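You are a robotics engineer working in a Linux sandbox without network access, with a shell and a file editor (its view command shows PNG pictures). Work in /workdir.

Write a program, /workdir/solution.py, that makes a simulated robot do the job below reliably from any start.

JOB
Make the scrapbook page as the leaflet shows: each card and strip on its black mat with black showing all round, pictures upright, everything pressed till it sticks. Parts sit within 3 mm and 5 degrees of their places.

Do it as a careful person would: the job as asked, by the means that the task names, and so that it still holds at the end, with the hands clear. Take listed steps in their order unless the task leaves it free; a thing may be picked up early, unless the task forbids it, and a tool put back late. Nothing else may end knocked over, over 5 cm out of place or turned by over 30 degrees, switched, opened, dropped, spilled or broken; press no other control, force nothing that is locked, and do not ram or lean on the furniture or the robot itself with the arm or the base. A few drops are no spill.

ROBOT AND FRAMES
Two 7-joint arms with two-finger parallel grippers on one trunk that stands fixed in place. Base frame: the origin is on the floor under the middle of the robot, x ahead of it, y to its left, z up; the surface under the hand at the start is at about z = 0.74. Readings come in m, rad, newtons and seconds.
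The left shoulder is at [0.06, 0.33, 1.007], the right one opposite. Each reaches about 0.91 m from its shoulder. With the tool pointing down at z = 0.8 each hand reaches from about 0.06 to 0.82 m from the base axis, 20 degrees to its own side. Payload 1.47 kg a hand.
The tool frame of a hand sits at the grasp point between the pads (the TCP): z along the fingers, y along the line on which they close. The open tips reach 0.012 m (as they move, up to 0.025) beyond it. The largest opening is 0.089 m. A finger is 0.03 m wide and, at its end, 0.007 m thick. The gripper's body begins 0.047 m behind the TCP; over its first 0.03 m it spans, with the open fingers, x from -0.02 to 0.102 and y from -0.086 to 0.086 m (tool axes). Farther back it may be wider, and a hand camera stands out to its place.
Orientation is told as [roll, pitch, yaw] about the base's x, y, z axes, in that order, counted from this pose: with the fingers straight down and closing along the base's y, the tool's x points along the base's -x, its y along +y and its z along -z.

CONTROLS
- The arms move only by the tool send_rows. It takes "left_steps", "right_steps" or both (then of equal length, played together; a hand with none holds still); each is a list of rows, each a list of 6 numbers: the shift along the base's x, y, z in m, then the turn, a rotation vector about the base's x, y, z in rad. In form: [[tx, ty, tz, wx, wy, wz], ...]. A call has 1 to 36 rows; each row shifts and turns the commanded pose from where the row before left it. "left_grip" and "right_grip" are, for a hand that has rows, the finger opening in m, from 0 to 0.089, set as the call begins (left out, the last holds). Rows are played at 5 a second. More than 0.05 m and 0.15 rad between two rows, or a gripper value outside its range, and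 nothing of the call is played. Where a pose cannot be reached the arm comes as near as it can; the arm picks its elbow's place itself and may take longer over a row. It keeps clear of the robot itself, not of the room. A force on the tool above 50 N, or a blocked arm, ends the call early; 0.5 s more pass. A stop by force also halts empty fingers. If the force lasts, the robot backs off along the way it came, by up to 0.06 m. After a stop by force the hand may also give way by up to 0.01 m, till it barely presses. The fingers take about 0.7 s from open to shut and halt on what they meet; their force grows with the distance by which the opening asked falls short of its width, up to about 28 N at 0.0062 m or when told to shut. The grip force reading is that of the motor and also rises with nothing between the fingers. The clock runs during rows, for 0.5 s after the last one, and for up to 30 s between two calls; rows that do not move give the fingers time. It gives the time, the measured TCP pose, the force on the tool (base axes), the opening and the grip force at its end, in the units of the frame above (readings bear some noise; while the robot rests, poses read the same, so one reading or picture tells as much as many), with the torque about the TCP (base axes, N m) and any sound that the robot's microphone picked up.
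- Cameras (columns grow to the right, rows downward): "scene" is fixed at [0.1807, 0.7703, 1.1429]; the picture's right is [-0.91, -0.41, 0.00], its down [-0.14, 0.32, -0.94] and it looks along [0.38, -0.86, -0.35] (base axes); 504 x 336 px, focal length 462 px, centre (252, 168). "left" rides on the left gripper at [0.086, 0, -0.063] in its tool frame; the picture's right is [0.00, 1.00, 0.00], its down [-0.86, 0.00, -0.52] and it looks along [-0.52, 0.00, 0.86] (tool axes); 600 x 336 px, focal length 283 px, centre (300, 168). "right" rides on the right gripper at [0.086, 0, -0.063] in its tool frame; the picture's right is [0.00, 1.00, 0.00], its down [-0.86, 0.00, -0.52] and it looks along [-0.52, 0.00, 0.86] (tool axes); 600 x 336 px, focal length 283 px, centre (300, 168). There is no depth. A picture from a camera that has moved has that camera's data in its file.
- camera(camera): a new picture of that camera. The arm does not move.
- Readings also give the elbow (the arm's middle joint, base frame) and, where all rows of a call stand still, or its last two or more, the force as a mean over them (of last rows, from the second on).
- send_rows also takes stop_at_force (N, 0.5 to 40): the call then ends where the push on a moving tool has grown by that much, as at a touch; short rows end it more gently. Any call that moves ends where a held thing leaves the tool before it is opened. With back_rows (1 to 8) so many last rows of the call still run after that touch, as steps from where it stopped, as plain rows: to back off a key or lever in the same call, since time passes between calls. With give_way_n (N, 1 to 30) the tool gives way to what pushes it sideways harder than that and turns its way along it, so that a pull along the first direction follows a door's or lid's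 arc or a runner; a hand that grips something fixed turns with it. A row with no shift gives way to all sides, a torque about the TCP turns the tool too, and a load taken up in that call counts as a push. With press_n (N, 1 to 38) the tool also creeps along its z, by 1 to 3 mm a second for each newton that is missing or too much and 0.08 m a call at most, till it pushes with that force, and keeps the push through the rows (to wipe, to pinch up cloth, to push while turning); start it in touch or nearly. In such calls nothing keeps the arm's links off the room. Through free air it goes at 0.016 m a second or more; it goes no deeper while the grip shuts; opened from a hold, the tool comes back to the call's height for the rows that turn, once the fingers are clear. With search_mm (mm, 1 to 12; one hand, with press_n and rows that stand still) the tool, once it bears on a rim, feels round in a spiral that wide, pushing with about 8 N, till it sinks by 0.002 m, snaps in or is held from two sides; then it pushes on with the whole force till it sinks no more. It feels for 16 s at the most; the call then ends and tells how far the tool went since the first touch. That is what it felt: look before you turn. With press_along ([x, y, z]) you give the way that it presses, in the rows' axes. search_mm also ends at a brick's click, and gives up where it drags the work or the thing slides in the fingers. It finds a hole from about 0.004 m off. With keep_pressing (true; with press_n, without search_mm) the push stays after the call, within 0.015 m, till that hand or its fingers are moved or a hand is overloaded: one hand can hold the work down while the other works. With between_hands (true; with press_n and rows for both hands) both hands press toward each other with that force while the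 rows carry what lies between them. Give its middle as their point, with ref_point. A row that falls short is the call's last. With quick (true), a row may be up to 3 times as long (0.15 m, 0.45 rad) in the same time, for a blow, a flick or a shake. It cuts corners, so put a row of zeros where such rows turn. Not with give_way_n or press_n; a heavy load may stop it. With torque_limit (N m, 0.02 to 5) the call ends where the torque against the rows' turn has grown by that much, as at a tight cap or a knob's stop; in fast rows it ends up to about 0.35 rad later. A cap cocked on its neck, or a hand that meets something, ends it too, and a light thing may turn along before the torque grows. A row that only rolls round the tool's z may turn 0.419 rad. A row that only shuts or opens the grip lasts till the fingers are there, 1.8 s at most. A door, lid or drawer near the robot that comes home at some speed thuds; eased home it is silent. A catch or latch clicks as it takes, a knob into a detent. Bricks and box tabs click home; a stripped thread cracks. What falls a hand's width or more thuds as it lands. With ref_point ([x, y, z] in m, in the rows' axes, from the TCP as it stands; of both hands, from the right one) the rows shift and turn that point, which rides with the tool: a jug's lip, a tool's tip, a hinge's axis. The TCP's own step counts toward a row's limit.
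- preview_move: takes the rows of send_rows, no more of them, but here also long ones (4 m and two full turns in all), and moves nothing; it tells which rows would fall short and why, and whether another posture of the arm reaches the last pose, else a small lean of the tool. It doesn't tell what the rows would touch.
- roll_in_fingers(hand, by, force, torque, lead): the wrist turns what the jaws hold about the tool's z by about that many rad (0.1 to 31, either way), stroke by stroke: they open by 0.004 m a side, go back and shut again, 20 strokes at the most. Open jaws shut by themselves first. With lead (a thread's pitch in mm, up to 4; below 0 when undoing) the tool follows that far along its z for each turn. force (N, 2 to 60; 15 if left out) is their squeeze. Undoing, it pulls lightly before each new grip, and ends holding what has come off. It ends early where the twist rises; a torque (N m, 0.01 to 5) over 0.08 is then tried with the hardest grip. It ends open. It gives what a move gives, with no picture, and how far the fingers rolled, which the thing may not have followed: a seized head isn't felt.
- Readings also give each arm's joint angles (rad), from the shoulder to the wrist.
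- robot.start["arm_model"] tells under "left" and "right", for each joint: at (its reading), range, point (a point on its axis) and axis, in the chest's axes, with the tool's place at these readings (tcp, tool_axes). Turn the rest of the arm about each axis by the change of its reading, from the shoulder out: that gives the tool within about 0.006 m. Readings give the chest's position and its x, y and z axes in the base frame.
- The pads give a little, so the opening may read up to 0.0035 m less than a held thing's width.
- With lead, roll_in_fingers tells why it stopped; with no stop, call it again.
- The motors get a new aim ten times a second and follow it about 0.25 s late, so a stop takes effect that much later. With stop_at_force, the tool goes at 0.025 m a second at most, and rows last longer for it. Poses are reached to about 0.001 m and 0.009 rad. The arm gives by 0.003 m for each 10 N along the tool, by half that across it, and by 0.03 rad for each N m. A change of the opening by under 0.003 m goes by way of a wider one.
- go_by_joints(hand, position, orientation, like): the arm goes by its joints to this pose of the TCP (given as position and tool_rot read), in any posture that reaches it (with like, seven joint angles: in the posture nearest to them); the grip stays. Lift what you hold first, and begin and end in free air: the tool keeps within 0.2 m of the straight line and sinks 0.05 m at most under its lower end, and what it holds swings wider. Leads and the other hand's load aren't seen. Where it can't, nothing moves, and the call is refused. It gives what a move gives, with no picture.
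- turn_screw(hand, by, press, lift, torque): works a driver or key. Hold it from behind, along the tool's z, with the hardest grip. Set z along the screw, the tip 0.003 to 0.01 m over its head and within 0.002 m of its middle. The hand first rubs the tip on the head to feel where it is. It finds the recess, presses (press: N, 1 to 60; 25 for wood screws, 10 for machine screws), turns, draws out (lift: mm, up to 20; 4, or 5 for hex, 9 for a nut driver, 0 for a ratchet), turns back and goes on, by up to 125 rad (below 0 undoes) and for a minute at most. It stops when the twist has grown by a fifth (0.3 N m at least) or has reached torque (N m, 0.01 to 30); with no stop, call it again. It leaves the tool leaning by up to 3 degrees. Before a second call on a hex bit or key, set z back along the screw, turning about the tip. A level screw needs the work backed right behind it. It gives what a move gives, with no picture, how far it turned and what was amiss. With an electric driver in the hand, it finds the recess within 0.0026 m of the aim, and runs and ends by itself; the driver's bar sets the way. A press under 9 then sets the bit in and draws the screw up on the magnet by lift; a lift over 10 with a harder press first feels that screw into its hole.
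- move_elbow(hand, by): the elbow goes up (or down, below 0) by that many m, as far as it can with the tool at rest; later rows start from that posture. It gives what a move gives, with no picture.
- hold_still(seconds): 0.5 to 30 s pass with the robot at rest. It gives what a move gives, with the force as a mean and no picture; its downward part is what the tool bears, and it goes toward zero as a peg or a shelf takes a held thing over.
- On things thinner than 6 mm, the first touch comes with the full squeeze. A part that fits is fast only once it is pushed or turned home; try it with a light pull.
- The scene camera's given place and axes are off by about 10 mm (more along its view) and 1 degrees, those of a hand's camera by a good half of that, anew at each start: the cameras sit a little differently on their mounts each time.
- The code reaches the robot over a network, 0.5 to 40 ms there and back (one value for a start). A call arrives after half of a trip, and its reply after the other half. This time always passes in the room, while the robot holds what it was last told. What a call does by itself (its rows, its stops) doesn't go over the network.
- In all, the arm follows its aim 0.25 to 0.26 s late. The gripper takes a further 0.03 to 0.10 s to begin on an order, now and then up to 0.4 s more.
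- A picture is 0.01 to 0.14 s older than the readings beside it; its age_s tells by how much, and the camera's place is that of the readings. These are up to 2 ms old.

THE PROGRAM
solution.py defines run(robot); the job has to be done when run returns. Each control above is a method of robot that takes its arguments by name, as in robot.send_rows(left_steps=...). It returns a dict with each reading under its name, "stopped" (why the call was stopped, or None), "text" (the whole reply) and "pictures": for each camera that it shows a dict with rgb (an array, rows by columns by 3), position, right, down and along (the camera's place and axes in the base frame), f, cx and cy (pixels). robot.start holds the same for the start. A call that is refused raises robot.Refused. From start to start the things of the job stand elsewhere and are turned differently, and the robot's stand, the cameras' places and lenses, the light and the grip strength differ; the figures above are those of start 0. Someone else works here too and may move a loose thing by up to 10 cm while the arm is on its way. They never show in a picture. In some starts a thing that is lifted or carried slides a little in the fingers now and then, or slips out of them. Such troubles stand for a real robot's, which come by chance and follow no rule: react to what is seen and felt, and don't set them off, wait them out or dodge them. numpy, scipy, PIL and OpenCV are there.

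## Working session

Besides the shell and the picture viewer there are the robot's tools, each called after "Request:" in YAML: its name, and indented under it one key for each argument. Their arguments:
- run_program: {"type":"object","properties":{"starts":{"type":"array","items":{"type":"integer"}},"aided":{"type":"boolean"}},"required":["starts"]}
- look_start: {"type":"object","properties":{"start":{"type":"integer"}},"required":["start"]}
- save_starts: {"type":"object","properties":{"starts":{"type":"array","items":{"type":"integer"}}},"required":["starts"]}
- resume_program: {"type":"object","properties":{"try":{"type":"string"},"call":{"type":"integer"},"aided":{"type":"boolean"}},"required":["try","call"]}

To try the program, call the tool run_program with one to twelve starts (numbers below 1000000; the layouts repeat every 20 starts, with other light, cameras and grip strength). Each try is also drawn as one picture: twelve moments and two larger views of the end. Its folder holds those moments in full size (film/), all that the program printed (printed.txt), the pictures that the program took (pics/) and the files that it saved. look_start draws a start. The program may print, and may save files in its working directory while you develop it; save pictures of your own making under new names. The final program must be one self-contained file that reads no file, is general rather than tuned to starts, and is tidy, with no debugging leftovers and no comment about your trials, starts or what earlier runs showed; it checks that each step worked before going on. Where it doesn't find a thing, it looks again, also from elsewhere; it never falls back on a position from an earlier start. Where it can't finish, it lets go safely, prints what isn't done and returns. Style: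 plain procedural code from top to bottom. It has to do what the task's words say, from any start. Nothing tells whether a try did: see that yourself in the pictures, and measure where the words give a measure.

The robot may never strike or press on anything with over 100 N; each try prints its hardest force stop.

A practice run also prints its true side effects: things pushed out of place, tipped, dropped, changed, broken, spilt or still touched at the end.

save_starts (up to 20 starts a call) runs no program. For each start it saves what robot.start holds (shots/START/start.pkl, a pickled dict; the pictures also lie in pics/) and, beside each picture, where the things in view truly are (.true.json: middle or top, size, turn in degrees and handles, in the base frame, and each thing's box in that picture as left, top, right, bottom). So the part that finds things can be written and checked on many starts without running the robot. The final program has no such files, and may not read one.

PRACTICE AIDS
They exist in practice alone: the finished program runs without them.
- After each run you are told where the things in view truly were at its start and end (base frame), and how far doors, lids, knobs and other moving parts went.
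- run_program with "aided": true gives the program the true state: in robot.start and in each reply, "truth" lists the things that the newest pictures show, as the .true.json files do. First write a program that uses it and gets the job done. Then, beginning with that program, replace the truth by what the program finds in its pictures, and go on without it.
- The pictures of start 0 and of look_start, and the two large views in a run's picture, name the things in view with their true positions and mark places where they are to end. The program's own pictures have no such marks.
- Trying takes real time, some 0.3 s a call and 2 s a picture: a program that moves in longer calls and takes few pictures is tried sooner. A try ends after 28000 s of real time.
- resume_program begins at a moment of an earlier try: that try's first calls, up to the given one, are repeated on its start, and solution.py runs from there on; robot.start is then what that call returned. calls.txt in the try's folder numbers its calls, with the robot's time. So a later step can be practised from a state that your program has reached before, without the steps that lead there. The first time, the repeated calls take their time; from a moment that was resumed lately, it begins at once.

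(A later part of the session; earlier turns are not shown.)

```bash
cd /workdir; cat src/a_head.py src/b_kit.py src/c_geometry.py src/d_page.py
```

```text
"""Make the scrapbook page of the leaflet.

The program finds the page, calibrates both hand cameras on it, and then takes the parts in the leaflet's order:
find, pick, measure over the place, set down, check, press, check again.

A pose is [x, y, z, roll, pitch, yaw] in the base frame.  On the page, u points to the top of the page and v to its
left.  A part's own axes are u and v as it lies on the finished page, with z = 0 at its underside.
"""
from itertools import product
from types import SimpleNamespace

import cv2
import numpy as np
from scipy import ndimage
from scipy.optimize import least_squares
from scipy.spatial.transform import Rotation

QUARTER = np.pi / 2


class GiveUp(Exception):
    """The job cannot be taken further."""


# ---------------------------------------------------------------- the robot (metres, newtons)

SIDE = {'left': 1, 'right': -1}
OTHER = {'left': 'right', 'right': 'left'}
SHOULDER = (0.06, 0.33, 1.007)
REACH = 0.725           # from the shoulder to the wrist
WRIST_OVER_TCP = 0.247
WIDEST = 0.089
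BODY_OVER_TCP = 0.047
# The gripper's body with its open fingers and its camera, seen from above.
BODY = np.array([(20, 86), (-35, 86), (-102, 30), (-102, -30), (-35, -86), (20, -86)]) / 1000
CORNER_TILT = 0.5       # how far the hand leans to reach into a gap with the corners of its fingers
FINGER_GAP = 0.003      # between each open finger and the part
FULL_BITE = 0.0065      # how far below a part's top edge the tips should grip
SQUEEZE = 0.008         # how much less than a part's width the fingers are told
TOUCH_SINK = 0.0003     # how far the tips give at a light touch
CARRY_CLEARANCE = 0.014
LOOK_HEIGHT = 0.12
PRESS_FORCE = 15
STILL = np.zeros(6)
UP = np.array([0, 0, 1.0, 0, 0, 0])
# How far a part's pose may differ from a guess, in each of its six numbers.
PLACED = (0.005, 0.005, 0.0007, 0.004, 0.004, 0.05)
LYING = (0.005, 0.005, 0.004, 0.004, 0.004, 0.05)
TILTED = (0.01, 0.01, 0.008, 0.2, 0.2, 0.1)
HELD = (0.005, 0.005, 0.001, 0.03, 0.03, 0.05)

# ---------------------------------------------------------------- the kit and the leaflet (metres)

PAGE_SIZE = 0.305
BOARD_SIZE = (0.33, 0.80)
PAGE_OVER_TABLE = 0.008
BOARD_UNDER_PAGE = 0.002
RISER_OVER_PAGE = 0.006
FENCE_OVER_PAGE = 0.002
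TABLE_Z = 0.74
# The white guide boxes printed on the page: u, v, width, length.
GUIDES = [(0.086, 0, 0.028, 0.209), (-0.070, 0, 0.040, 0.209)] + [(0.010, v, 0.056, 0.081) for v in (0.094, 0, -0.094)]
FENCE = np.array([(153, 153), (153, 126), (159, 126), (159, 159), (126, 159), (126, 153)]) / 1000
RESTING_PLACES = [(-0.070, 0), (-0.122, 0), (-0.132, 0.04), (-0.132, -0.04)]
MAP_HALF = 600


def box(width, length):
    return np.array([[1, 1], [-1, 1], [-1, -1], [1, -1]]) * [width / 2, length / 2]


def ring(radii):
    angles = 2 * np.pi * np.arange(len(radii)) / len(radii)
    return np.c_[np.cos(angles), np.sin(angles)] * np.array(radii)[:, None]


HALF_PLANE = np.array([(1.8, -17), (2.6, -4.8), (19.3, 5.8), (19.3, 8.3), (2.3, 1.6), (1.9, 14.3), (8, 18.3),
                       (8, 20.3)])
AEROPLANE = np.vstack([(0, -20.5), HALF_PLANE, (0, 19), HALF_PLANE[::-1] * [-1, 1]]) / 1000

# Patches of a card that tell which it is and which way up (u, v, half sizes), and their colours on each card.
CARD_PROBES = [(0.016, 0, 0.005, 0.03), (-0.018, 0, 0.004, 0.03), (0.0145, -0.0305, 0.002, 0.002),
               (-0.0145, -0.0305, 0.002, 0.002)]
CARD_COLOURS = {'beach print': [-0.25, 0.21, 0.08, -0.19, -0.26, 0.23, -0.33, -0.04],
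                'motto card': [-0.05, -0.06, -0.09, -0.07, 0.11, -0.24, 0.11, -0.24],
                'hills print': [-0.05, 0.06, -0.15, -0.55, -0.07, 0.08, -0.16, -0.27]}


def kit():
    """The parts in the leaflet's order."""
    def part(name, look, outline, place, period, base=0.0, thickness=0.004, first_turn=0.0):
        return SimpleNamespace(name=name, look=look, outline=outline, place=np.array(place), period=period, base=base,
                               thickness=thickness, first_turn=first_turn, pose=None, misses=[],
                               seen=False, done=False, brushed=False)
    half, whole = np.pi, 2 * np.pi
    return [part('left mat', 'black', box(0.058, 0.083), (0.010, 0.094), half),
            part('middle mat', 'black', box(0.058, 0.083), (0.010, 0), half),
            part('right mat', 'black', box(0.058, 0.083), (0.010, -0.094), half),
            part('broad black strip', 'black', box(0.042, 0.211), (-0.070, 0), half, first_turn=QUARTER),
            part('thin black strip', 'black', box(0.030, 0.211), (0.086, 0), half, first_turn=QUARTER),
            part('beach print', 'card', box(0.051, 0.076), (0.010, 0.094), whole, 0.004),
            part('motto card', 'card', box(0.051, 0.076), (0.010, 0), whole, 0.004),
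            part('hills print', 'card', box(0.051, 0.076), (0.010, -0.094), whole, 0.004),
            part('grey band', 'grey', box(0.035, 0.204), (-0.070, 0), half, 0.004, first_turn=QUARTER),
            part('orange strip', 'orange', box(0.023, 0.204), (0.086, 0), half, 0.004, first_turn=QUARTER),
            part('aeroplane', 'red', AEROPLANE, (0.127, -0.1146), whole, thickness=0.005),
            part('compass', 'tan', ring([0.018] * 20), (-0.124, 0.110), QUARTER),
            part('star', 'gold', ring([0.020, 0.010] * 5), (-0.124, -0.110), whole / 5, thickness=0.005)]

# ---------------------------------------------------------------- geometry

def wrap(angle, period=2 * np.pi):
    return (angle + period / 2) % period - period / 2


def axes_of(pose):
    return Rotation.from_euler('xyz', pose[3:]).as_matrix()


def to_world(pose, points):
    return points @ axes_of(pose).T + pose[:3]


def compose(outer, inner):
    """The pose in the base frame of what has the pose `inner` in the frame `outer`."""
    return np.r_[to_world(outer, inner[:3]), Rotation.from_matrix(axes_of(outer) @ axes_of(inner)).as_euler('xyz')]


def relative(outer, pose):
    """The same pose, told in the frame `outer`."""
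    back = axes_of(outer).T
    return np.r_[back @ (pose[:3] - outer[:3]), Rotation.from_matrix(back @ axes_of(pose)).as_euler('xyz')]


def level(x, y, z, yaw=0.0):
    return np.array([x, y, z, 0, 0, yaw], float)


def over(pose, height):
    """The level pose at this height above or below a pose."""
    return level(pose[0], pose[1], height, pose[5])


def flat(points, z=0.0):
    """Points of a plane, given their height."""
    return np.concatenate([points, np.broadcast_to(z, points.shape[:-1])[..., None]], -1)


def pieces(outline, length):
    """Cut an anticlockwise outline into pieces: their middles, half vectors along them and outward normals."""
    middles, halves = [], []
    for a, b in zip(outline, np.roll(outline, -1, 0)):
        count = max(1, round(np.linalg.norm(b - a) / length))
        middles += [a + (b - a) * (k + 0.5) / count for k in range(count)]
        halves += [(b - a) / count / 2] * count
    halves = np.array(halves)
    normals = halves[:, ::-1] * [1, -1] / np.linalg.norm(halves, axis=1, keepdims=True)
    return flat(np.array(middles)), flat(halves), flat(normals)


def grid(half_u, half_v, step):
    """Points of a level patch, laid out as a picture whose rows run along u and whose columns run along v."""
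    u, v = (step * np.arange(-round(half / step), round(half / step) + 1) for half in (half_u, half_v))
    return flat(np.stack(np.meshgrid(u, v, indexing='ij'), -1))


# ---------------------------------------------------------------- cameras

def tip_depth(opening):
    """How far the finger tips reach beyond the TCP; they swing on links."""
    return np.sqrt(0.055 ** 2 - (opening / 2 - 0.009) ** 2) - 0.0296


def make_view(picture, mount):
    """A picture with its camera, corrected by the mount's error (shift, turn, lens), and the fingers masked out."""
    axes = Rotation.from_matrix(np.stack([picture['right'], picture['down'], picture['along']], 1)).as_matrix()
    view = SimpleNamespace(rgb=picture['rgb'], origin=picture['position'] + axes @ mount[:3],
                           axes=axes @ Rotation.from_rotvec(mount[3:6]).as_matrix(),
                           focus=picture['f'] * (1 + mount[6]), centre=np.array([picture['cx'], picture['cy']]) - 0.5,
                           clear=np.ones(picture['rgb'].shape[:2], np.float32), maps={})
    opening = picture['opening']
    for side in (1, -1):
        corners = np.array([[x, side * (opening / 2 + y), z - tip_depth(opening)]
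                            for z, thickness in ((-0.0005, 0.009), (0.055, 0.033))
                            for x in (-0.0165, 0.0165) for y in (-0.0005, thickness)])
        pixels = project(view, to_world(picture['tool'], corners))
        cv2.fillConvexPoly(view.clear, cv2.convexHull(np.int32(pixels.round())), 0)
    return view


def project(view, points):
    seen = (points - view.origin) @ view.axes
    return view.centre + view.focus * seen[..., :2] / np.maximum(seen[..., 2:], 1e-3)


def sample(view, image, points):
    """The image's values at points of the room, and whether each point is in clear view."""
    pixels = np.clip(project(view, points), -9, 9999).astype(np.float32).reshape(-1, points.shape[-2], 2)
    values = cv2.remap(image, pixels, None, cv2.INTER_LINEAR, borderMode=cv2.BORDER_REPLICATE)
    clear = cv2.remap(view.clear, pixels, None, cv2.INTER_LINEAR) > 0.99
    return values.reshape(points.shape[:-1] + image.shape[2:]), clear.reshape(points.shape[:-1])


def colour_map(view, look):
    """A map that is high on things of this look."""
    if look not in view.maps:
        red, green, blue = np.moveaxis(view.rgb.astype(np.float32), -1, 0)
        if look == 'page':
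            view.maps[look] = 100 * np.log((green + 12) / (red + 12))
        elif look == 'black':
            soft = cv2.GaussianBlur(view.rgb.astype(np.float32), (0, 0), 0.7)
            view.maps[look] = -soft.max(-1) - 80 * np.ptp(soft, axis=-1) / (soft.max(-1) + 10)
        elif look in ('card', 'grey', 'line'):
            view.maps[look] = np.minimum(np.minimum(red, green), blue)
        elif look == 'red':
            view.maps[look] = np.maximum(red - 1.5 * np.maximum(green, blue), 0)
        else:
            view.maps[look] = np.minimum(red, 1.4 * green) - 0.6 * blue
    return view.maps[look]


def peak_offset(before, at, after):
    return 0.5 * (before - after) / np.minimum(before - 2 * at + after, -1e-9)


def find_edges(view, look, pose, outline_pieces, reach, thickness=0.0):
    """Look across each piece of an outline for its edge (or line); a side face in view has two edges.

    Gives the marks found (model points, their pixels, the pixel directions in which they count, their normals)
    and the normals of all pieces in view.
    """
    middles, halves, normals = outline_pieces
    eye = relative(pose, level(*view.origin))[:3]
    facing = ((eye - middles) * normals).sum(1) > 0
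    step = 0.5 * np.median(np.linalg.norm(middles - eye, axis=1)) / view.focus
    across = step * np.arange(-int(reach / step) - 4, int(reach / step) + 5)
    along = np.linspace(-0.8, 0.8, 7)
    points = (middles[:, None, None] + along[:, None, None] * halves[:, None, None]
              + across[:, None] * normals[:, None, None])
    lower = facing * {'black': 1.0, 'red': 0.0, 'orange': 0.0}.get(look, 0.45)
    profiles, visible = 0, True
    for height, share in ((thickness, 1 - lower), (0, lower)):
        values, clear = sample(view, colour_map(view, look), to_world(pose, points + [0, 0, height]))
        profiles = profiles + share[:, None] * np.percentile(values, 70 if look == 'black' else 30, axis=1)
        visible = visible & clear.all((1, 2))
    if look == 'line':
        strength = -15 * ndimage.gaussian_filter1d(profiles, 2.5, order=2)[:, 3:-3]
    else:
        strength = -4.5 * ndimage.gaussian_filter1d(profiles, 1.8, order=1)[:, 3:-3]
    inner = strength[:, 1:-1]
    peaks = (inner >= strength[:, :-2]) & (inner > strength[:, 2:]) & (inner > 6)
    rank = peaks * inner / (10 - profiles[:, 4:-4] if look == 'black' else 1)
    peaks &= rank >= (0.35 if look == 'black' else 1.0) * rank.max(1, keepdims=True)
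    rows = np.flatnonzero(visible & peaks.any(1))
    first = peaks[rows].argmax(1) + 1
    offsets = across[first + 3] + step * peak_offset(*(strength[rows, first + k] for k in (-1, 0, 1)))
    models = middles[rows] + np.outer(lower[rows] < 1, [0, 0, thickness])
    found = models + offsets[:, None] * normals[rows]
    pixels = project(view, to_world(pose, found))
    tangents = project(view, to_world(pose, found + 0.1 * halves[rows])) - pixels
    directions = tangents[:, ::-1] * [1, -1] / np.linalg.norm(tangents, axis=1, keepdims=True)
    return np.c_[models, pixels, directions, normals[rows, :2]], normals[visible, :2]


def misfit(view, pose, marks):
    """How many pixels each mark lies from where the pose puts it."""
    return ((project(view, to_world(pose, marks[:, :3])) - marks[:, 3:5]) * marks[:, 5:7]).sum(1)


def robust_fit(residuals, start, expected, spread, scale):
    """Fit numbers to marks, passing over marks more than `scale` pixels out; each is known beforehand to `spread`."""
    def costs(change):
        errors = residuals(expected + change * spread) / scale
        return np.r_[np.sign(errors) * np.sqrt(np.log1p(errors ** 2)), change]
    return expected + spread * least_squares(costs, (start - expected) / spread, xtol=1e-4, ftol=1e-4).x

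# ---------------------------------------------------------------- seeing the page

MOSAIC_STEP = 0.0005
MOSAIC = grid(0.165, 0.165, MOSAIC_STEP)


def spot_page(views, z):
    """The page's rough pose: a teal square amid the pink board.  None if the views do not show it."""
    step = 0.006
    origin = level(0.5, 0, z)
    points = to_world(origin, grid(0.7, 0.85, step))
    evidence = 0
    for view in views:
        teal, clear = sample(view, cv2.blur(colour_map(view, 'page'), (5, 5)), points)
        kinds = np.dstack([teal > 10, teal < -40, np.abs(teal + 15) < 25])      # page, board, neither
        evidence = evidence + (clear[..., None] & kinds).astype(np.float32)
    evidence = np.minimum(evidence, 1)
    patch = grid(0.35, 0.45, step)
    best, pose = 0.2 * (PAGE_SIZE / step) ** 2, None
    for yaw in np.radians(np.arange(-30, 31, 2)):
        uv = np.abs(to_world(level(0, 0, 0, -yaw), patch)[..., :2])
        page, board = (uv < PAGE_SIZE / 2).all(-1), (uv < np.array(BOARD_SIZE) / 2).all(-1)
        template = np.dstack([np.where(page, 1, -1), np.where(board & ~page, 1, -1), -0.3 * board]).astype(np.float32)
        scores = cv2.matchTemplate(evidence, template, cv2.TM_CCORR)
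        if scores.max() > best:
            corner = np.unravel_index(scores.argmax(), scores.shape)
            best, pose = scores.max(), level(*points[corner[0] + len(patch) // 2, corner[1] + patch.shape[1] // 2], yaw)
    return pose


def page_marks(view, page, reach):
    """Marks on the page's border and, once the page is nearly in register, on its white guide boxes."""
    marks = [find_edges(view, 'page', page, pieces(box(PAGE_SIZE, PAGE_SIZE), 0.02), reach)[0]]
    if reach <= 0.005:
        for u, v, width, length in GUIDES:
            marks.append(find_edges(view, 'line', page, pieces(box(width, length) + [u, v], 0.02), reach)[0])
    return np.concatenate(marks)


def register_page(view, page, spread):
    """Bring a rough page pose into register with one view."""
    rough = page
    for reach in (0.018, 0.01, 0.005, 0.003):
        marks = page_marks(view, page, reach)
        page = robust_fit(lambda pose: misfit(view, pose, marks), page, rough, spread, reach * 300)
    return page


def calibrate(pictures, page):
    """A hand camera's mounting error and the page's pose, whose height is known.  None unless all pictures agree."""
    spread = np.array([0.01] * 3 + [0.015] * 3 + [0.002] + [0.03, 0.03, 1e-5, 1e-5, 1e-5, 0.05])
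    # The error is largest along the camera's view, so the search sets out from several places on that line.
    for depth in (0, -0.013, 0.013, -0.026, 0.026):
        guess = np.r_[0, 0, depth, np.zeros(4), page]
        views = [make_view(picture, guess[:7]) for picture in pictures]
        rough = [spot_page([view], page[2]) for view in views]
        poses = [register_page(view, page if pose is None else pose, np.full(6, 0.02))
                 for view, pose in zip(views, rough)]
        for scale in (2.0, 0.5, 0.3):
            marks = [page_marks(view, pose, 0.003) for view, pose in zip(views, poses)]

            def residuals(numbers):
                return np.concatenate([misfit(make_view(picture, numbers[:7]), numbers[7:], found)
                                       for picture, found in zip(pictures, marks)])
            guess = robust_fit(residuals, guess, np.r_[np.zeros(7), page], spread, scale)
            views, poses = [make_view(picture, guess[:7]) for picture in pictures], [guess[7:]] * len(pictures)
        agreeing = [(np.abs(misfit(view, guess[7:], found)) < 1).sum() for view, found in zip(views, marks)]
        if min(agreeing) > 50 and np.mean(agreeing) > 80:
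            return guess[:7], guess[7:]
    return None


def dots_of(view, page):
    """The page's dot pattern as this view shows it, laid out on the mosaic; not a number where it is hidden."""
    logs, clear = sample(view, np.log(view.rgb.astype(np.float32) + 20), to_world(page, MOSAIC))
    dots = cv2.GaussianBlur(logs, (0, 0), 1.2) - cv2.GaussianBlur(logs, (0, 0), 8)
    dots[~clear | (np.abs(MOSAIC).max(-1) > PAGE_SIZE / 2 + 0.008)] = np.nan
    return dots


def learn_mosaic(views, page):
    """The bare page's dot pattern, put together from several views."""
    layers = np.array([dots_of(view, register_page(view, page, np.array([0.001] * 3 + [0.003] * 3))) for view in views])
    return np.nansum(layers, 0) / np.maximum((~np.isnan(layers)).sum(0), 1).astype(np.float32)


def track_page(view, page, mosaic):
    """The page's exact pose in a close view, from tiles of its dot pattern.  None if too few tiles agree."""
    dots = dots_of(view, page)
    hidden, dots = np.isnan(dots[..., 0]), np.nan_to_num(dots)
    half, slack = 24, 11
    marks = []
    for row, column in product(range(half + slack, len(mosaic) - half - slack, 12), repeat=2):
        tile, window = (np.s_[row - n:row + n + 1, column - n:column + n + 1] for n in (half, half + slack))
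        if hidden[tile].any():
            continue
        scores = cv2.matchTemplate(mosaic[window], dots[tile], cv2.TM_CCOEFF_NORMED)
        a, b = np.unravel_index(scores.argmax(), scores.shape)
        if scores[a, b] > 0.75 and 0 < min(a, b) and max(a, b) < 2 * slack:
            peak = np.array([a + peak_offset(*scores[a - 1:a + 2, b]), b + peak_offset(*scores[a, b - 1:b + 2])])
            point = MOSAIC[row, column] + MOSAIC_STEP * flat(peak - slack)
            pixel = project(view, to_world(page, MOSAIC[row, column]))
            marks += [np.r_[point, pixel, 1, 0], np.r_[point, pixel, 0, 1]]
    if len(marks) < 20:
        return None
    marks, spread = np.array(marks), np.array([0.003, 0.003, 0.001, 1e-5, 1e-5, 0.01])
    for scale in (3.0, 0.5):
        page = robust_fit(lambda pose: misfit(view, pose, marks), page, page, spread, scale)
    # The dots repeat, so the page's border has to bear the pose out.
    border, visible = find_edges(view, 'page', page, pieces(box(PAGE_SIZE, PAGE_SIZE), 0.015), 0.003)
    if len(visible) >= 8 and (np.abs(misfit(view, page, border)) < 3).sum() < 0.3 * len(visible):
        return None
    return page if (np.abs(misfit(view, page, marks)) < 1).mean() > 0.6 else None
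```

```bash
cd /workdir; cat src/e_parts.py src/f_arms.py src/g_plan.py
```

```text
# ---------------------------------------------------------------- seeing the parts

def outline_pieces(part):
    return pieces(part.outline, 0.009 if len(part.outline) == 4 else 0.006)


def spot_part(part, view, near, radius, turn):
    """The likeliest level poses of a part within this radius and turn of a pose, by its outline; the best first."""
    size = np.linalg.norm(part.outline, axis=1).max()
    step = 0.0016 if size > 0.03 else 0.0008
    half = int(size / step) + 2
    points = grid(radius + half * step, radius + half * step, step) + near[:3]
    values, clear = sample(view, colour_map(view, part.look), points + [0, 0, part.thickness])
    slopes = np.dstack([ndimage.gaussian_filter(values, 1.1, order) for order in ((1, 0), (0, 1))])
    clear = ndimage.binary_erosion(clear, iterations=2)
    slopes *= (clear / (np.linalg.norm(slopes, axis=-1) + 7))[..., None]
    middles, _, normals = pieces(part.outline, step)
    normals /= np.sqrt(np.abs(normals).sum(0) + 1e-9)
    best = np.full((len(points) - 2 * half,) * 2, -1.0)
    yaws = np.zeros_like(best)
    turn = min(turn, part.period / 2) if part.look != 'card' else min(turn, QUARTER)
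    for yaw in near[5] + np.linspace(-turn, turn, 1 if part.look == 'tan' else 2 * int(turn * size / step / 1.5) + 3):
        spin = level(0, 0, 0, yaw)
        cells = tuple(np.int32((to_world(spin, middles)[:, :2] / step).round()).T + half)
        template = np.zeros((2 * half + 1, 2 * half + 1, 2), np.float32)
        template[cells] = -to_world(spin, normals)[:, :2]
        scores = cv2.matchTemplate(slopes, template, cv2.TM_CCORR) / np.linalg.norm(template, axis=-1).sum()
        yaws[scores > best] = yaw
        best = np.maximum(best, scores)
    peaks = np.argwhere((best == ndimage.maximum_filter(best, 9)) & (best > 0.2))
    peaks = peaks[np.argsort(-best[tuple(peaks.T)])][:6]
    return [level(*points[row + half, column + half], yaws[row, column]) for row, column in peaks]


def fit_part(part, views, pose, spread, reaches=(0.004, 0.002, 0.0012)):
    """Fit a part's outline to its edges, which blur may swell by part of a pixel.

    Gives the pose, and the share of the outline that bears it out, on each of its two axes.
    """
    outline = outline_pieces(part)
    rough = numbers = np.r_[pose, 0]
    spread = np.r_[spread, 0.3 if len(part.outline) == 4 else 1]
    for reach in reaches:
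        found = [find_edges(view, part.look, numbers[:6], outline, reach, part.thickness) for view in views]

        def residuals(numbers):
            errors = [misfit(view, numbers[:6], marks) for view, (marks, _) in zip(views, found)]
            return np.concatenate(errors) + numbers[6]
        numbers = robust_fit(residuals, numbers, rough, spread, reach * 400)
    marks, visible = (np.concatenate(column) for column in zip(*found))
    borne_out = np.abs(marks[np.abs(residuals(numbers)) < 1.2, 7:]).sum(0)
    due = np.maximum(np.abs(visible).sum(0), 0.25 * len(views) * np.abs(outline[2][:, :2]).sum(0))
    return numbers[:6], borne_out / due


def card_colours(view, pose):
    """Red and blue against green (as logarithms) at the probes of a card."""
    patches = [to_world(pose, grid(half_u, half_v, 0.001) + [u, v, 0.004]) for u, v, half_u, half_v in CARD_PROBES]
    means = [sample(view, view.rgb.astype(np.float32), patch)[0].mean((0, 1)) for patch in patches]
    logs = np.log(np.array(means) + 10)
    return (logs[:, ::2] - logs[:, 1:2]).ravel()


def hues(colours):
    """A card's colours as a unit vector, which glare and colour cast change little."""
    pairs = np.reshape(colours, (-1, 2))
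    pairs = pairs - 0.5 * pairs.mean(0)
    return pairs.ravel() / (np.linalg.norm(pairs) + 1e-9)


def recognise(part, view, pose, expected):
    """Check the face inside a fitted outline.  Gives the pose with the print's direction, or None for another thing.

    A card that is `expected` in about this pose passes unless it plainly is another, for glare can hide its print.
    """
    if part.look == 'card':
        poses = [pose, compose(pose, level(0, 0, 0, np.pi))]
        likeness, name, which = max((hues(card_colours(view, poses[which])) @ hues(colours), name, which)
                                    for which in (0, 1) for name, colours in CARD_COLOURS.items())
        if expected:
            return pose if (name, which) == (part.name, 0) or likeness < 0.88 else None
        return poses[which] if name == part.name and likeness > 0.75 else None
    if part.look == 'tan':
        angles = np.linspace(0, 2 * np.pi, 120, endpoint=False)
        points = flat(ring([1] * 120) * np.linspace(0.013, 0.0165, 6)[:, None, None], part.thickness)
        ink = -sample(view, np.log(view.rgb[..., 0].astype(np.float32) + 10), to_world(pose, points))[0].mean(0)
        turns = np.radians(np.arange(-45, 45, 0.25))
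        arrows = sum(np.cos(order * (angles - turns[:, None] - np.pi / 4)) for order in (4, 8, 12)) @ ink / len(ink)
        return compose(pose, level(0, 0, 0, turns[arrows.argmax()])) if arrows.max() > 0.06 else None
    middles, _, normals = outline_pieces(part)
    points = middles - (0.001 if part.look == 'red' else 0.0025) * normals + [0, 0, part.thickness]
    colours, clear = sample(view, view.rgb.astype(np.float32), to_world(pose, points))
    if not clear.any():
        return None
    red, green, blue = colour = np.median(colours[clear], 0)
    fits = {'black': np.percentile(colours[clear, 0] - colours[clear, 1], 80) < 12 and colour.max() < 60,
            'grey': colour.min() > max(50, 0.72 * colour.max()),
            'orange': red > 1.5 * blue, 'red': red > 1.4 * green, 'gold': red > blue}
    return pose if fits[part.look] else None


def apart(view, part, parts):
    """The view in which to look for a part: a black one shows no edge on other black ones, so those are masked."""
    clear = view.clear.copy()
    for other in parts:
        if other is not part and other.seen and other.look == part.look == 'black':
            rim = np.vstack([flat(other.outline), outline_pieces(other)[0]])
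            points = to_world(other.pose, rim + [0, 0, other.thickness])
            points = points[(points - view.origin) @ view.axes[:, 2] > 0.01]
            if len(points):
                cv2.fillConvexPoly(clear, cv2.convexHull(np.int32(project(view, points).round())), 0)
    return SimpleNamespace(**dict(vars(view), clear=clear))


def locate(part, views, near, radius, turn, spreads, enough=0.7):
    """A part's pose within this radius and turn of a pose, or None.  Each of `spreads` allows more than the last."""
    best = None
    roughs = [near] + spot_part(part, views[0], near, radius, turn)
    for spread in spreads:
        reaches = (0.008, 0.005, 0.003, 0.002, 0.0012) if spread[3] > 0.1 else (0.003, 0.002, 0.0012)
        for rough in roughs:
            pose, shares = fit_part(part, views, rough, np.array(spread), reaches)
            share = shares.min()
            pose = recognise(part, views[-1], pose, turn < QUARTER) if share > enough else None
            if pose is not None:
                best = compose(pose, level(0, 0, 0, part.period * round((near[5] - pose[5]) / part.period)))
                enough = share + 0.05
                if share > 0.85:
                    return best
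    return best

# ---------------------------------------------------------------- moving the arms (poses in the page's frame)

def tool(job, hand):
    reading = np.r_[job.reading[hand + '_position'], job.reading[hand + '_tool_rot']]
    return relative(job.hands[hand].page, reading)


def behind(tips, opening):
    """The TCP's pose that puts the middle between the finger tips at this pose."""
    return compose(tips, level(0, 0, tip_depth(opening)))


def stretch(job, hand, pose):
    """For an arm reaching to a pose: its length to the wrist, its bearing and the angle of its last joint."""
    x, y, z, _, _, yaw = compose(job.hands[hand].page, compose(pose, UP * WRIST_OVER_TCP))
    ahead, aside = x - SHOULDER[0], SHOULDER[1] - SIDE[hand] * y
    bearing = np.arctan2(aside, ahead)
    return np.linalg.norm([ahead, aside, z - SHOULDER[2]]), bearing, wrap(SIDE[hand] * yaw + bearing - np.pi)


def parking(job, hand):
    """Where an idle hand waits: beyond the left end of the board, or over its right end, next to the wall."""
    page = job.hands[hand].page
    return relative(page, level(0.28, 0.56 if hand == 'left' else page[1] - 0.41, 1.06, SIDE[hand] * QUARTER))


def reachable(job, hand, pose):
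    """Whether the arm gets there, clear of the other hand, of the work and of the leaflet behind it."""
    length, _, wrist = stretch(job, hand, pose)
    body = to_world(pose, flat(BODY, BODY_OVER_TCP))
    clear = (body[:, 2] > 0.025) & (body[:, 0] < 0.185 + 0.45 * body[:, 2])
    room = np.linalg.norm(pose[:2] - parking(job, OTHER[hand])[:2])
    return 0.15 < length < REACH and abs(wrist) < 2.95 and clear.all() and room > 0.2


def send(job, hand, rows, opening=None, **options):
    """Play rows given in the base frame; tells why they stopped early, if they did."""
    options[hand + '_steps'] = np.array(rows, float).tolist()
    if opening is not None:
        options[hand + '_grip'] = float(np.clip(opening, 0, WIDEST))
    job.reading = job.robot.send_rows(**options)
    return job.reading['stopped']


def glide(job, hand, goal, step=0.04, opening=None, **options):
    """Go straight to a pose, turning the way that the wrist allows.  False if the move was stopped."""
    start = tool(job, hand)
    _, bearing, wrist = np.subtract(stretch(job, hand, goal), stretch(job, hand, start))
    start, goal = (compose(job.hands[hand].page, pose) for pose in (start, goal))
    change = np.r_[goal[:5] - start[:5], SIDE[hand] * (wrist - bearing)]
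    count = int(max(np.linalg.norm(change[:3]) / step, np.linalg.norm(change[3:]) / 0.12)) + 1
    turns = Rotation.from_euler('xyz', start[3:] + np.outer(np.linspace(0, 1, count + 1), change[3:]))
    rows = np.c_[np.tile(change[:3] / count, (count, 1)), (turns[1:] * turns[:-1].inv()).as_rotvec()]
    return not any(send(job, hand, rows[first:first + 36], opening, **options) for first in range(0, count, 36))


def settle(job, hand, goal, lever):
    """Correct the small lag of the arm, for a thing that reaches `lever` from the tool.  False at a touch."""
    for _ in range(6):
        error = relative(goal, tool(job, hand))
        if np.linalg.norm(error[:2]) + lever * abs(error[5]) < 0.0006 and abs(error[2]) < 0.0007:
            break
        if not glide(job, hand, goal, 0.002, stop_at_force=3):
            return False
    return True


def rise(job, hand, height):
    """Lift the tool straight up, gently at first, until the TCP is this high over the page."""
    missing = height - tool(job, hand)[2]
    if missing > 0.002:
        steps = np.diff(np.minimum(np.r_[0, 0.003, 0.008, np.arange(0.02, missing + 0.03, 0.03)], missing))
        send(job, hand, np.outer(steps, [0, 0, 1, 0, 0, 0]))


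def joint_pose(model, joints):
    """The tool's place (from the chest) and axes at these joint angles."""
    place, axes = np.array(model['tcp']), np.array(model['tool_axes']).T
    for angle, at, axis, point in list(zip(joints, model['at'], model['axis'], model['point']))[::-1]:
        turn = Rotation.from_rotvec(np.array(axis) * (angle - at)).as_matrix()
        place, axes = point + turn @ (place - point), turn @ axes
    return place, axes


def travel(job, hand, goal):
    """Go by the joints to a pose high over the work, with the elbow upright."""
    rise(job, hand, 0.11)
    _, bearing, wrist = stretch(job, hand, goal)
    pose = compose(job.hands[hand].page, goal)

    def misses(angles):
        place, axes = joint_pose(job.robot.start['arm_model'][hand], np.insert(angles, 2, 0))
        turn = Rotation.from_matrix(axes @ (axes_of(pose) * [-1, 1, -1]).T).as_rotvec()
        return np.r_[place + job.reading['chest position'] - pose[:3], 0.2 * turn]
    posture = np.insert(least_squares(misses, [bearing, 0.3, 1.8, 0, 1, wrist]).x, 2, 0)
    try:
        job.reading = job.robot.go_by_joints(hand=hand, position=pose[:3].tolist(), orientation=pose[3:].tolist(),
                                             like=posture.tolist())
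    except job.robot.Refused:
        pass
    if np.linalg.norm(tool(job, hand)[:3] - goal[:3]) > 0.005:
        glide(job, hand, goal)


def park(job, hand):
    if not job.hands[hand].parked:
        travel(job, hand, parking(job, hand))
        job.hands[hand].parked = True


def come_over(job, hand, goal, opening):
    """Bring an empty hand to a high pose, after the other has made room.  False if it does not get there."""
    park(job, OTHER[hand])
    job.hands[hand].parked = False
    travel(job, hand, goal)
    send(job, hand, [STILL] * 3, opening)
    return np.linalg.norm(tool(job, hand)[:3] - goal[:3]) < 0.01


def touch_down(job, hand, spot, slack):
    """Set the shut finger tips on a surface that is known within `slack`.  False if they meet nothing there."""
    goal = behind(spot, 0)
    if not glide(job, hand, goal + UP * slack, 0.005, stop_at_force=3):
        return False
    glide(job, hand, goal - UP * slack, 0.001, stop_at_force=2)
    return bool(job.reading['stopped'])


def push(job, hand, spread=0):
    """Press with the tips from just over a surface, spread them there if asked, and take the load off again.

    Gives the TCP's height under the load, or infinity if nothing bore the push.
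    """
    # A loaded arm gives outward, so the push slants toward the shoulder.
    length, bearing, _ = stretch(job, hand, tool(job, hand))
    slant = 0.7 - 0.58 * length
    way = level(-np.sin(slant) * np.cos(bearing), np.sin(slant) * np.sin(bearing) * SIDE[hand], -np.cos(slant))
    send(job, hand, [STILL] * 10, press_n=PRESS_FORCE * np.cos(slant), press_along=way[:3].tolist())
    height = tool(job, hand)[2] if job.reading[hand + '_ft_force'][2] > 0.7 * PRESS_FORCE else np.inf
    if spread:
        send(job, hand, [STILL] * 5, spread)
    send(job, hand, [-0.006 * way] * 2 + [0.004 * UP] * 2)
    return height

# ---------------------------------------------------------------- choosing a grip

def riser_under(part):
    """The top of the block on which a part waits at the start."""
    size = np.ptp(part.outline, axis=0) * ([0.45, 0.7] if len(part.outline) == 4 else 0.42)
    return to_world(over(part.pose, RISER_OVER_PAGE), flat(box(*size)))


def height_map(job, without):
    """The heights of the board, the page, its corner fences, the risers and the parts, in millimetre cells."""
    heights = np.full((2 * MAP_HALF,) * 2, -PAGE_OVER_TABLE, np.float32)
    tops = [flat(box(*BOARD_SIZE), -BOARD_UNDER_PAGE), flat(box(PAGE_SIZE, PAGE_SIZE))]
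    tops += [flat(FENCE * corner, FENCE_OVER_PAGE) for corner in box(2, 2)] + job.risers
    tops += [to_world(part.pose, flat(part.outline, part.thickness)) for part in job.parts
             if part is not without and part.seen]
    for top in sorted(tops, key=lambda top: top[:, 2].max()):
        cv2.fillPoly(heights, [np.int32(top[:, 1::-1] * 1000 + MAP_HALF + 0.5)], float(top[:, 2].max()))
    return heights


def height_at(heights, points):
    cells = np.clip(np.int32(points[..., :2] * 1000 + MAP_HALF + 0.5), 0, len(heights) - 1)
    return heights[cells[..., 0], cells[..., 1]]


def finger_soles(tips, width):
    """Points of the soles and front edges of the finger tips, as they open and shut on a part of this width."""
    aside = width / 2 + np.linspace(0.001, FINGER_GAP + 0.008, 6)
    profile = [(x, 0) for x in np.linspace(-0.016, 0.016, 17)] + [(0.016, z) for z in (0.004, 0.008, 0.012)]
    return to_world(tips, np.array([(x, y, z) for x, z in profile for y in np.r_[aside, -aside]]))


def headroom(heights, tips, width):
    """How high the finger tips are over what lies where they open and shut."""
    soles = finger_soles(tips, width)
    return (soles[..., 2] - height_at(heights, soles)).min()


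def holds(part):
    """Ways to hold a part: upright or leaning with it, by the whole tips or by their corners.

    Each has the pose between the finger tips in the part's frame, the width there, and how awkward it is.
    """
    size = np.ptp(part.outline, axis=0)
    # Shifts along the gripped edges and their awkwardness.  A strip is held so that the camera sees one end.
    shifts = {0: 0}
    if size.max() > 0.1:
        shifts = {-0.035: 0, -0.06: 2, 0: 4, 0.04: 5, -0.09: 7}
    elif len(part.outline) == 4:
        shifts = {0: 0, -0.016: 2, 0.016: 2, -0.026: 4, 0.026: 4}
    step = {'tan': np.pi / 6, 'gold': np.pi / 5}.get(part.look, QUARTER)
    for turn in QUARTER + np.arange(0, 2 * np.pi - 0.01, step):
        along, across = to_world(level(0, 0, 0, -turn), flat(part.outline))[:, :2].T
        width, middle = np.ptp(across), (across.max() + across.min()) / 2
        if width > WIDEST - 2 * FINGER_GAP + 1e-4:
            continue
        touching = along[np.abs(across - middle) > width / 2 - 0.0005]
        for shift, leans, cornered in product(shifts, (1, 0.5, 0), (False, True)):
            pose = compose(level(0, 0, 0, turn), level((touching.max() + touching.min()) / 2 + shift, middle, 0))
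            yield SimpleNamespace(pose=pose, width=width, leans=leans, cornered=cornered,
                                  awkward=shifts[shift] + 100 * (width - size.min()) + 7 * cornered)


def grip_at(part, pose, hold, heights):
    """Where the tips go for a hold, the way out from there, and how far below the part's top edge they are."""
    frame = compose(pose, hold.pose)
    edges = to_world(frame, np.array([[0, side * hold.width / 2, part.thickness] for side in (1, -1)]))
    frame[3:5] *= hold.leans
    out = np.r_[axes_of(frame)[:, 2], 0, 0, 0]
    # A small part is flicked aside when it is let go from tips that reach below it.
    bite = FULL_BITE if len(part.outline) == 4 else part.thickness
    frame = frame + out * (((edges - frame[:3]) @ out[:3]).min() - bite)
    if hold.cornered:
        frame = compose(compose(frame, np.array([0.002, 0, 0, 0, CORNER_TILT, 0])), level(-0.015, 0, 0))
    blocked = max(0, -headroom(heights, frame, hold.width))
    tips = frame + out * blocked
    grounded = finger_soles(tips, hold.width)[:, 2].min() < 0.001
    return SimpleNamespace(tips=tips, out=out, bite=bite - blocked, blocked=blocked, grounded=grounded)


def lookout(tips):
    """Where a hand has its close look before a grip: over it and, to spare its reach, a little nearer the robot."""
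    return over(tips, LOOK_HEIGHT) - level(0.01, 0, 0)


def plan_move(job, part, start, goal, heights):
    """The best way for one hand to take a part from one pose to another, or None."""
    best = None
    for number, hold in enumerate(holds(part)):
        if hold.leans and np.abs(start[3:5]).max() < 0.04:
            continue
        grip = grip_at(part, start, hold, heights)
        release = compose(goal, relative(start, grip.tips))
        drop = max(0, -headroom(heights, release, hold.width))
        poses = [behind(tips, hold.width) for tips in (grip.tips, release)] + [lookout(grip.tips)]
        for hand in SIDE:
            if grip.bite < 0.001 or not all(reachable(job, hand, pose) for pose in poses):
                continue
            lengths, _, wrists = np.transpose([stretch(job, hand, pose) for pose in poses])
            cost = (hold.awkward + 1000 * (2 * drop + 2 * grip.blocked + 4 * max(0, 0.0035 - grip.bite))
                    + 10 * lengths.max() + 0.3 * np.abs(wrists).max() + 0.5 * np.ptp(wrists)
                    + 4 * part.misses.count(number))
            if best is None or cost < best.cost:
                best = SimpleNamespace(cost=cost, hand=hand, hold=hold, width=hold.width, number=number, goal=goal,
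                                       tips=grip.tips)
    return best


def plan_carry(job, part, goal):
    """A plan straight to the goal or, failing a good one, to a bare spot of the page from which there is one."""
    heights = height_map(job, part)
    best = plan_move(job, part, part.pose, goal, heights)
    if best is not None and best.cost < 14:
        return best
    face = flat(part.outline * np.linspace(0, 1.1, 12)[:, None, None])
    for (u, v), yaw in product(RESTING_PLACES, QUARTER * np.arange(4)):
        rest = level(u, v, 0, yaw)
        if height_at(heights, to_world(rest, face)).max() > 0:
            continue
        first = plan_move(job, part, part.pose, rest, heights)
        second = first and plan_move(job, part, rest, goal, heights)
        if second:
            first.cost += second.cost
            best = first if best is None or first.cost < best.cost else best
    return best
```

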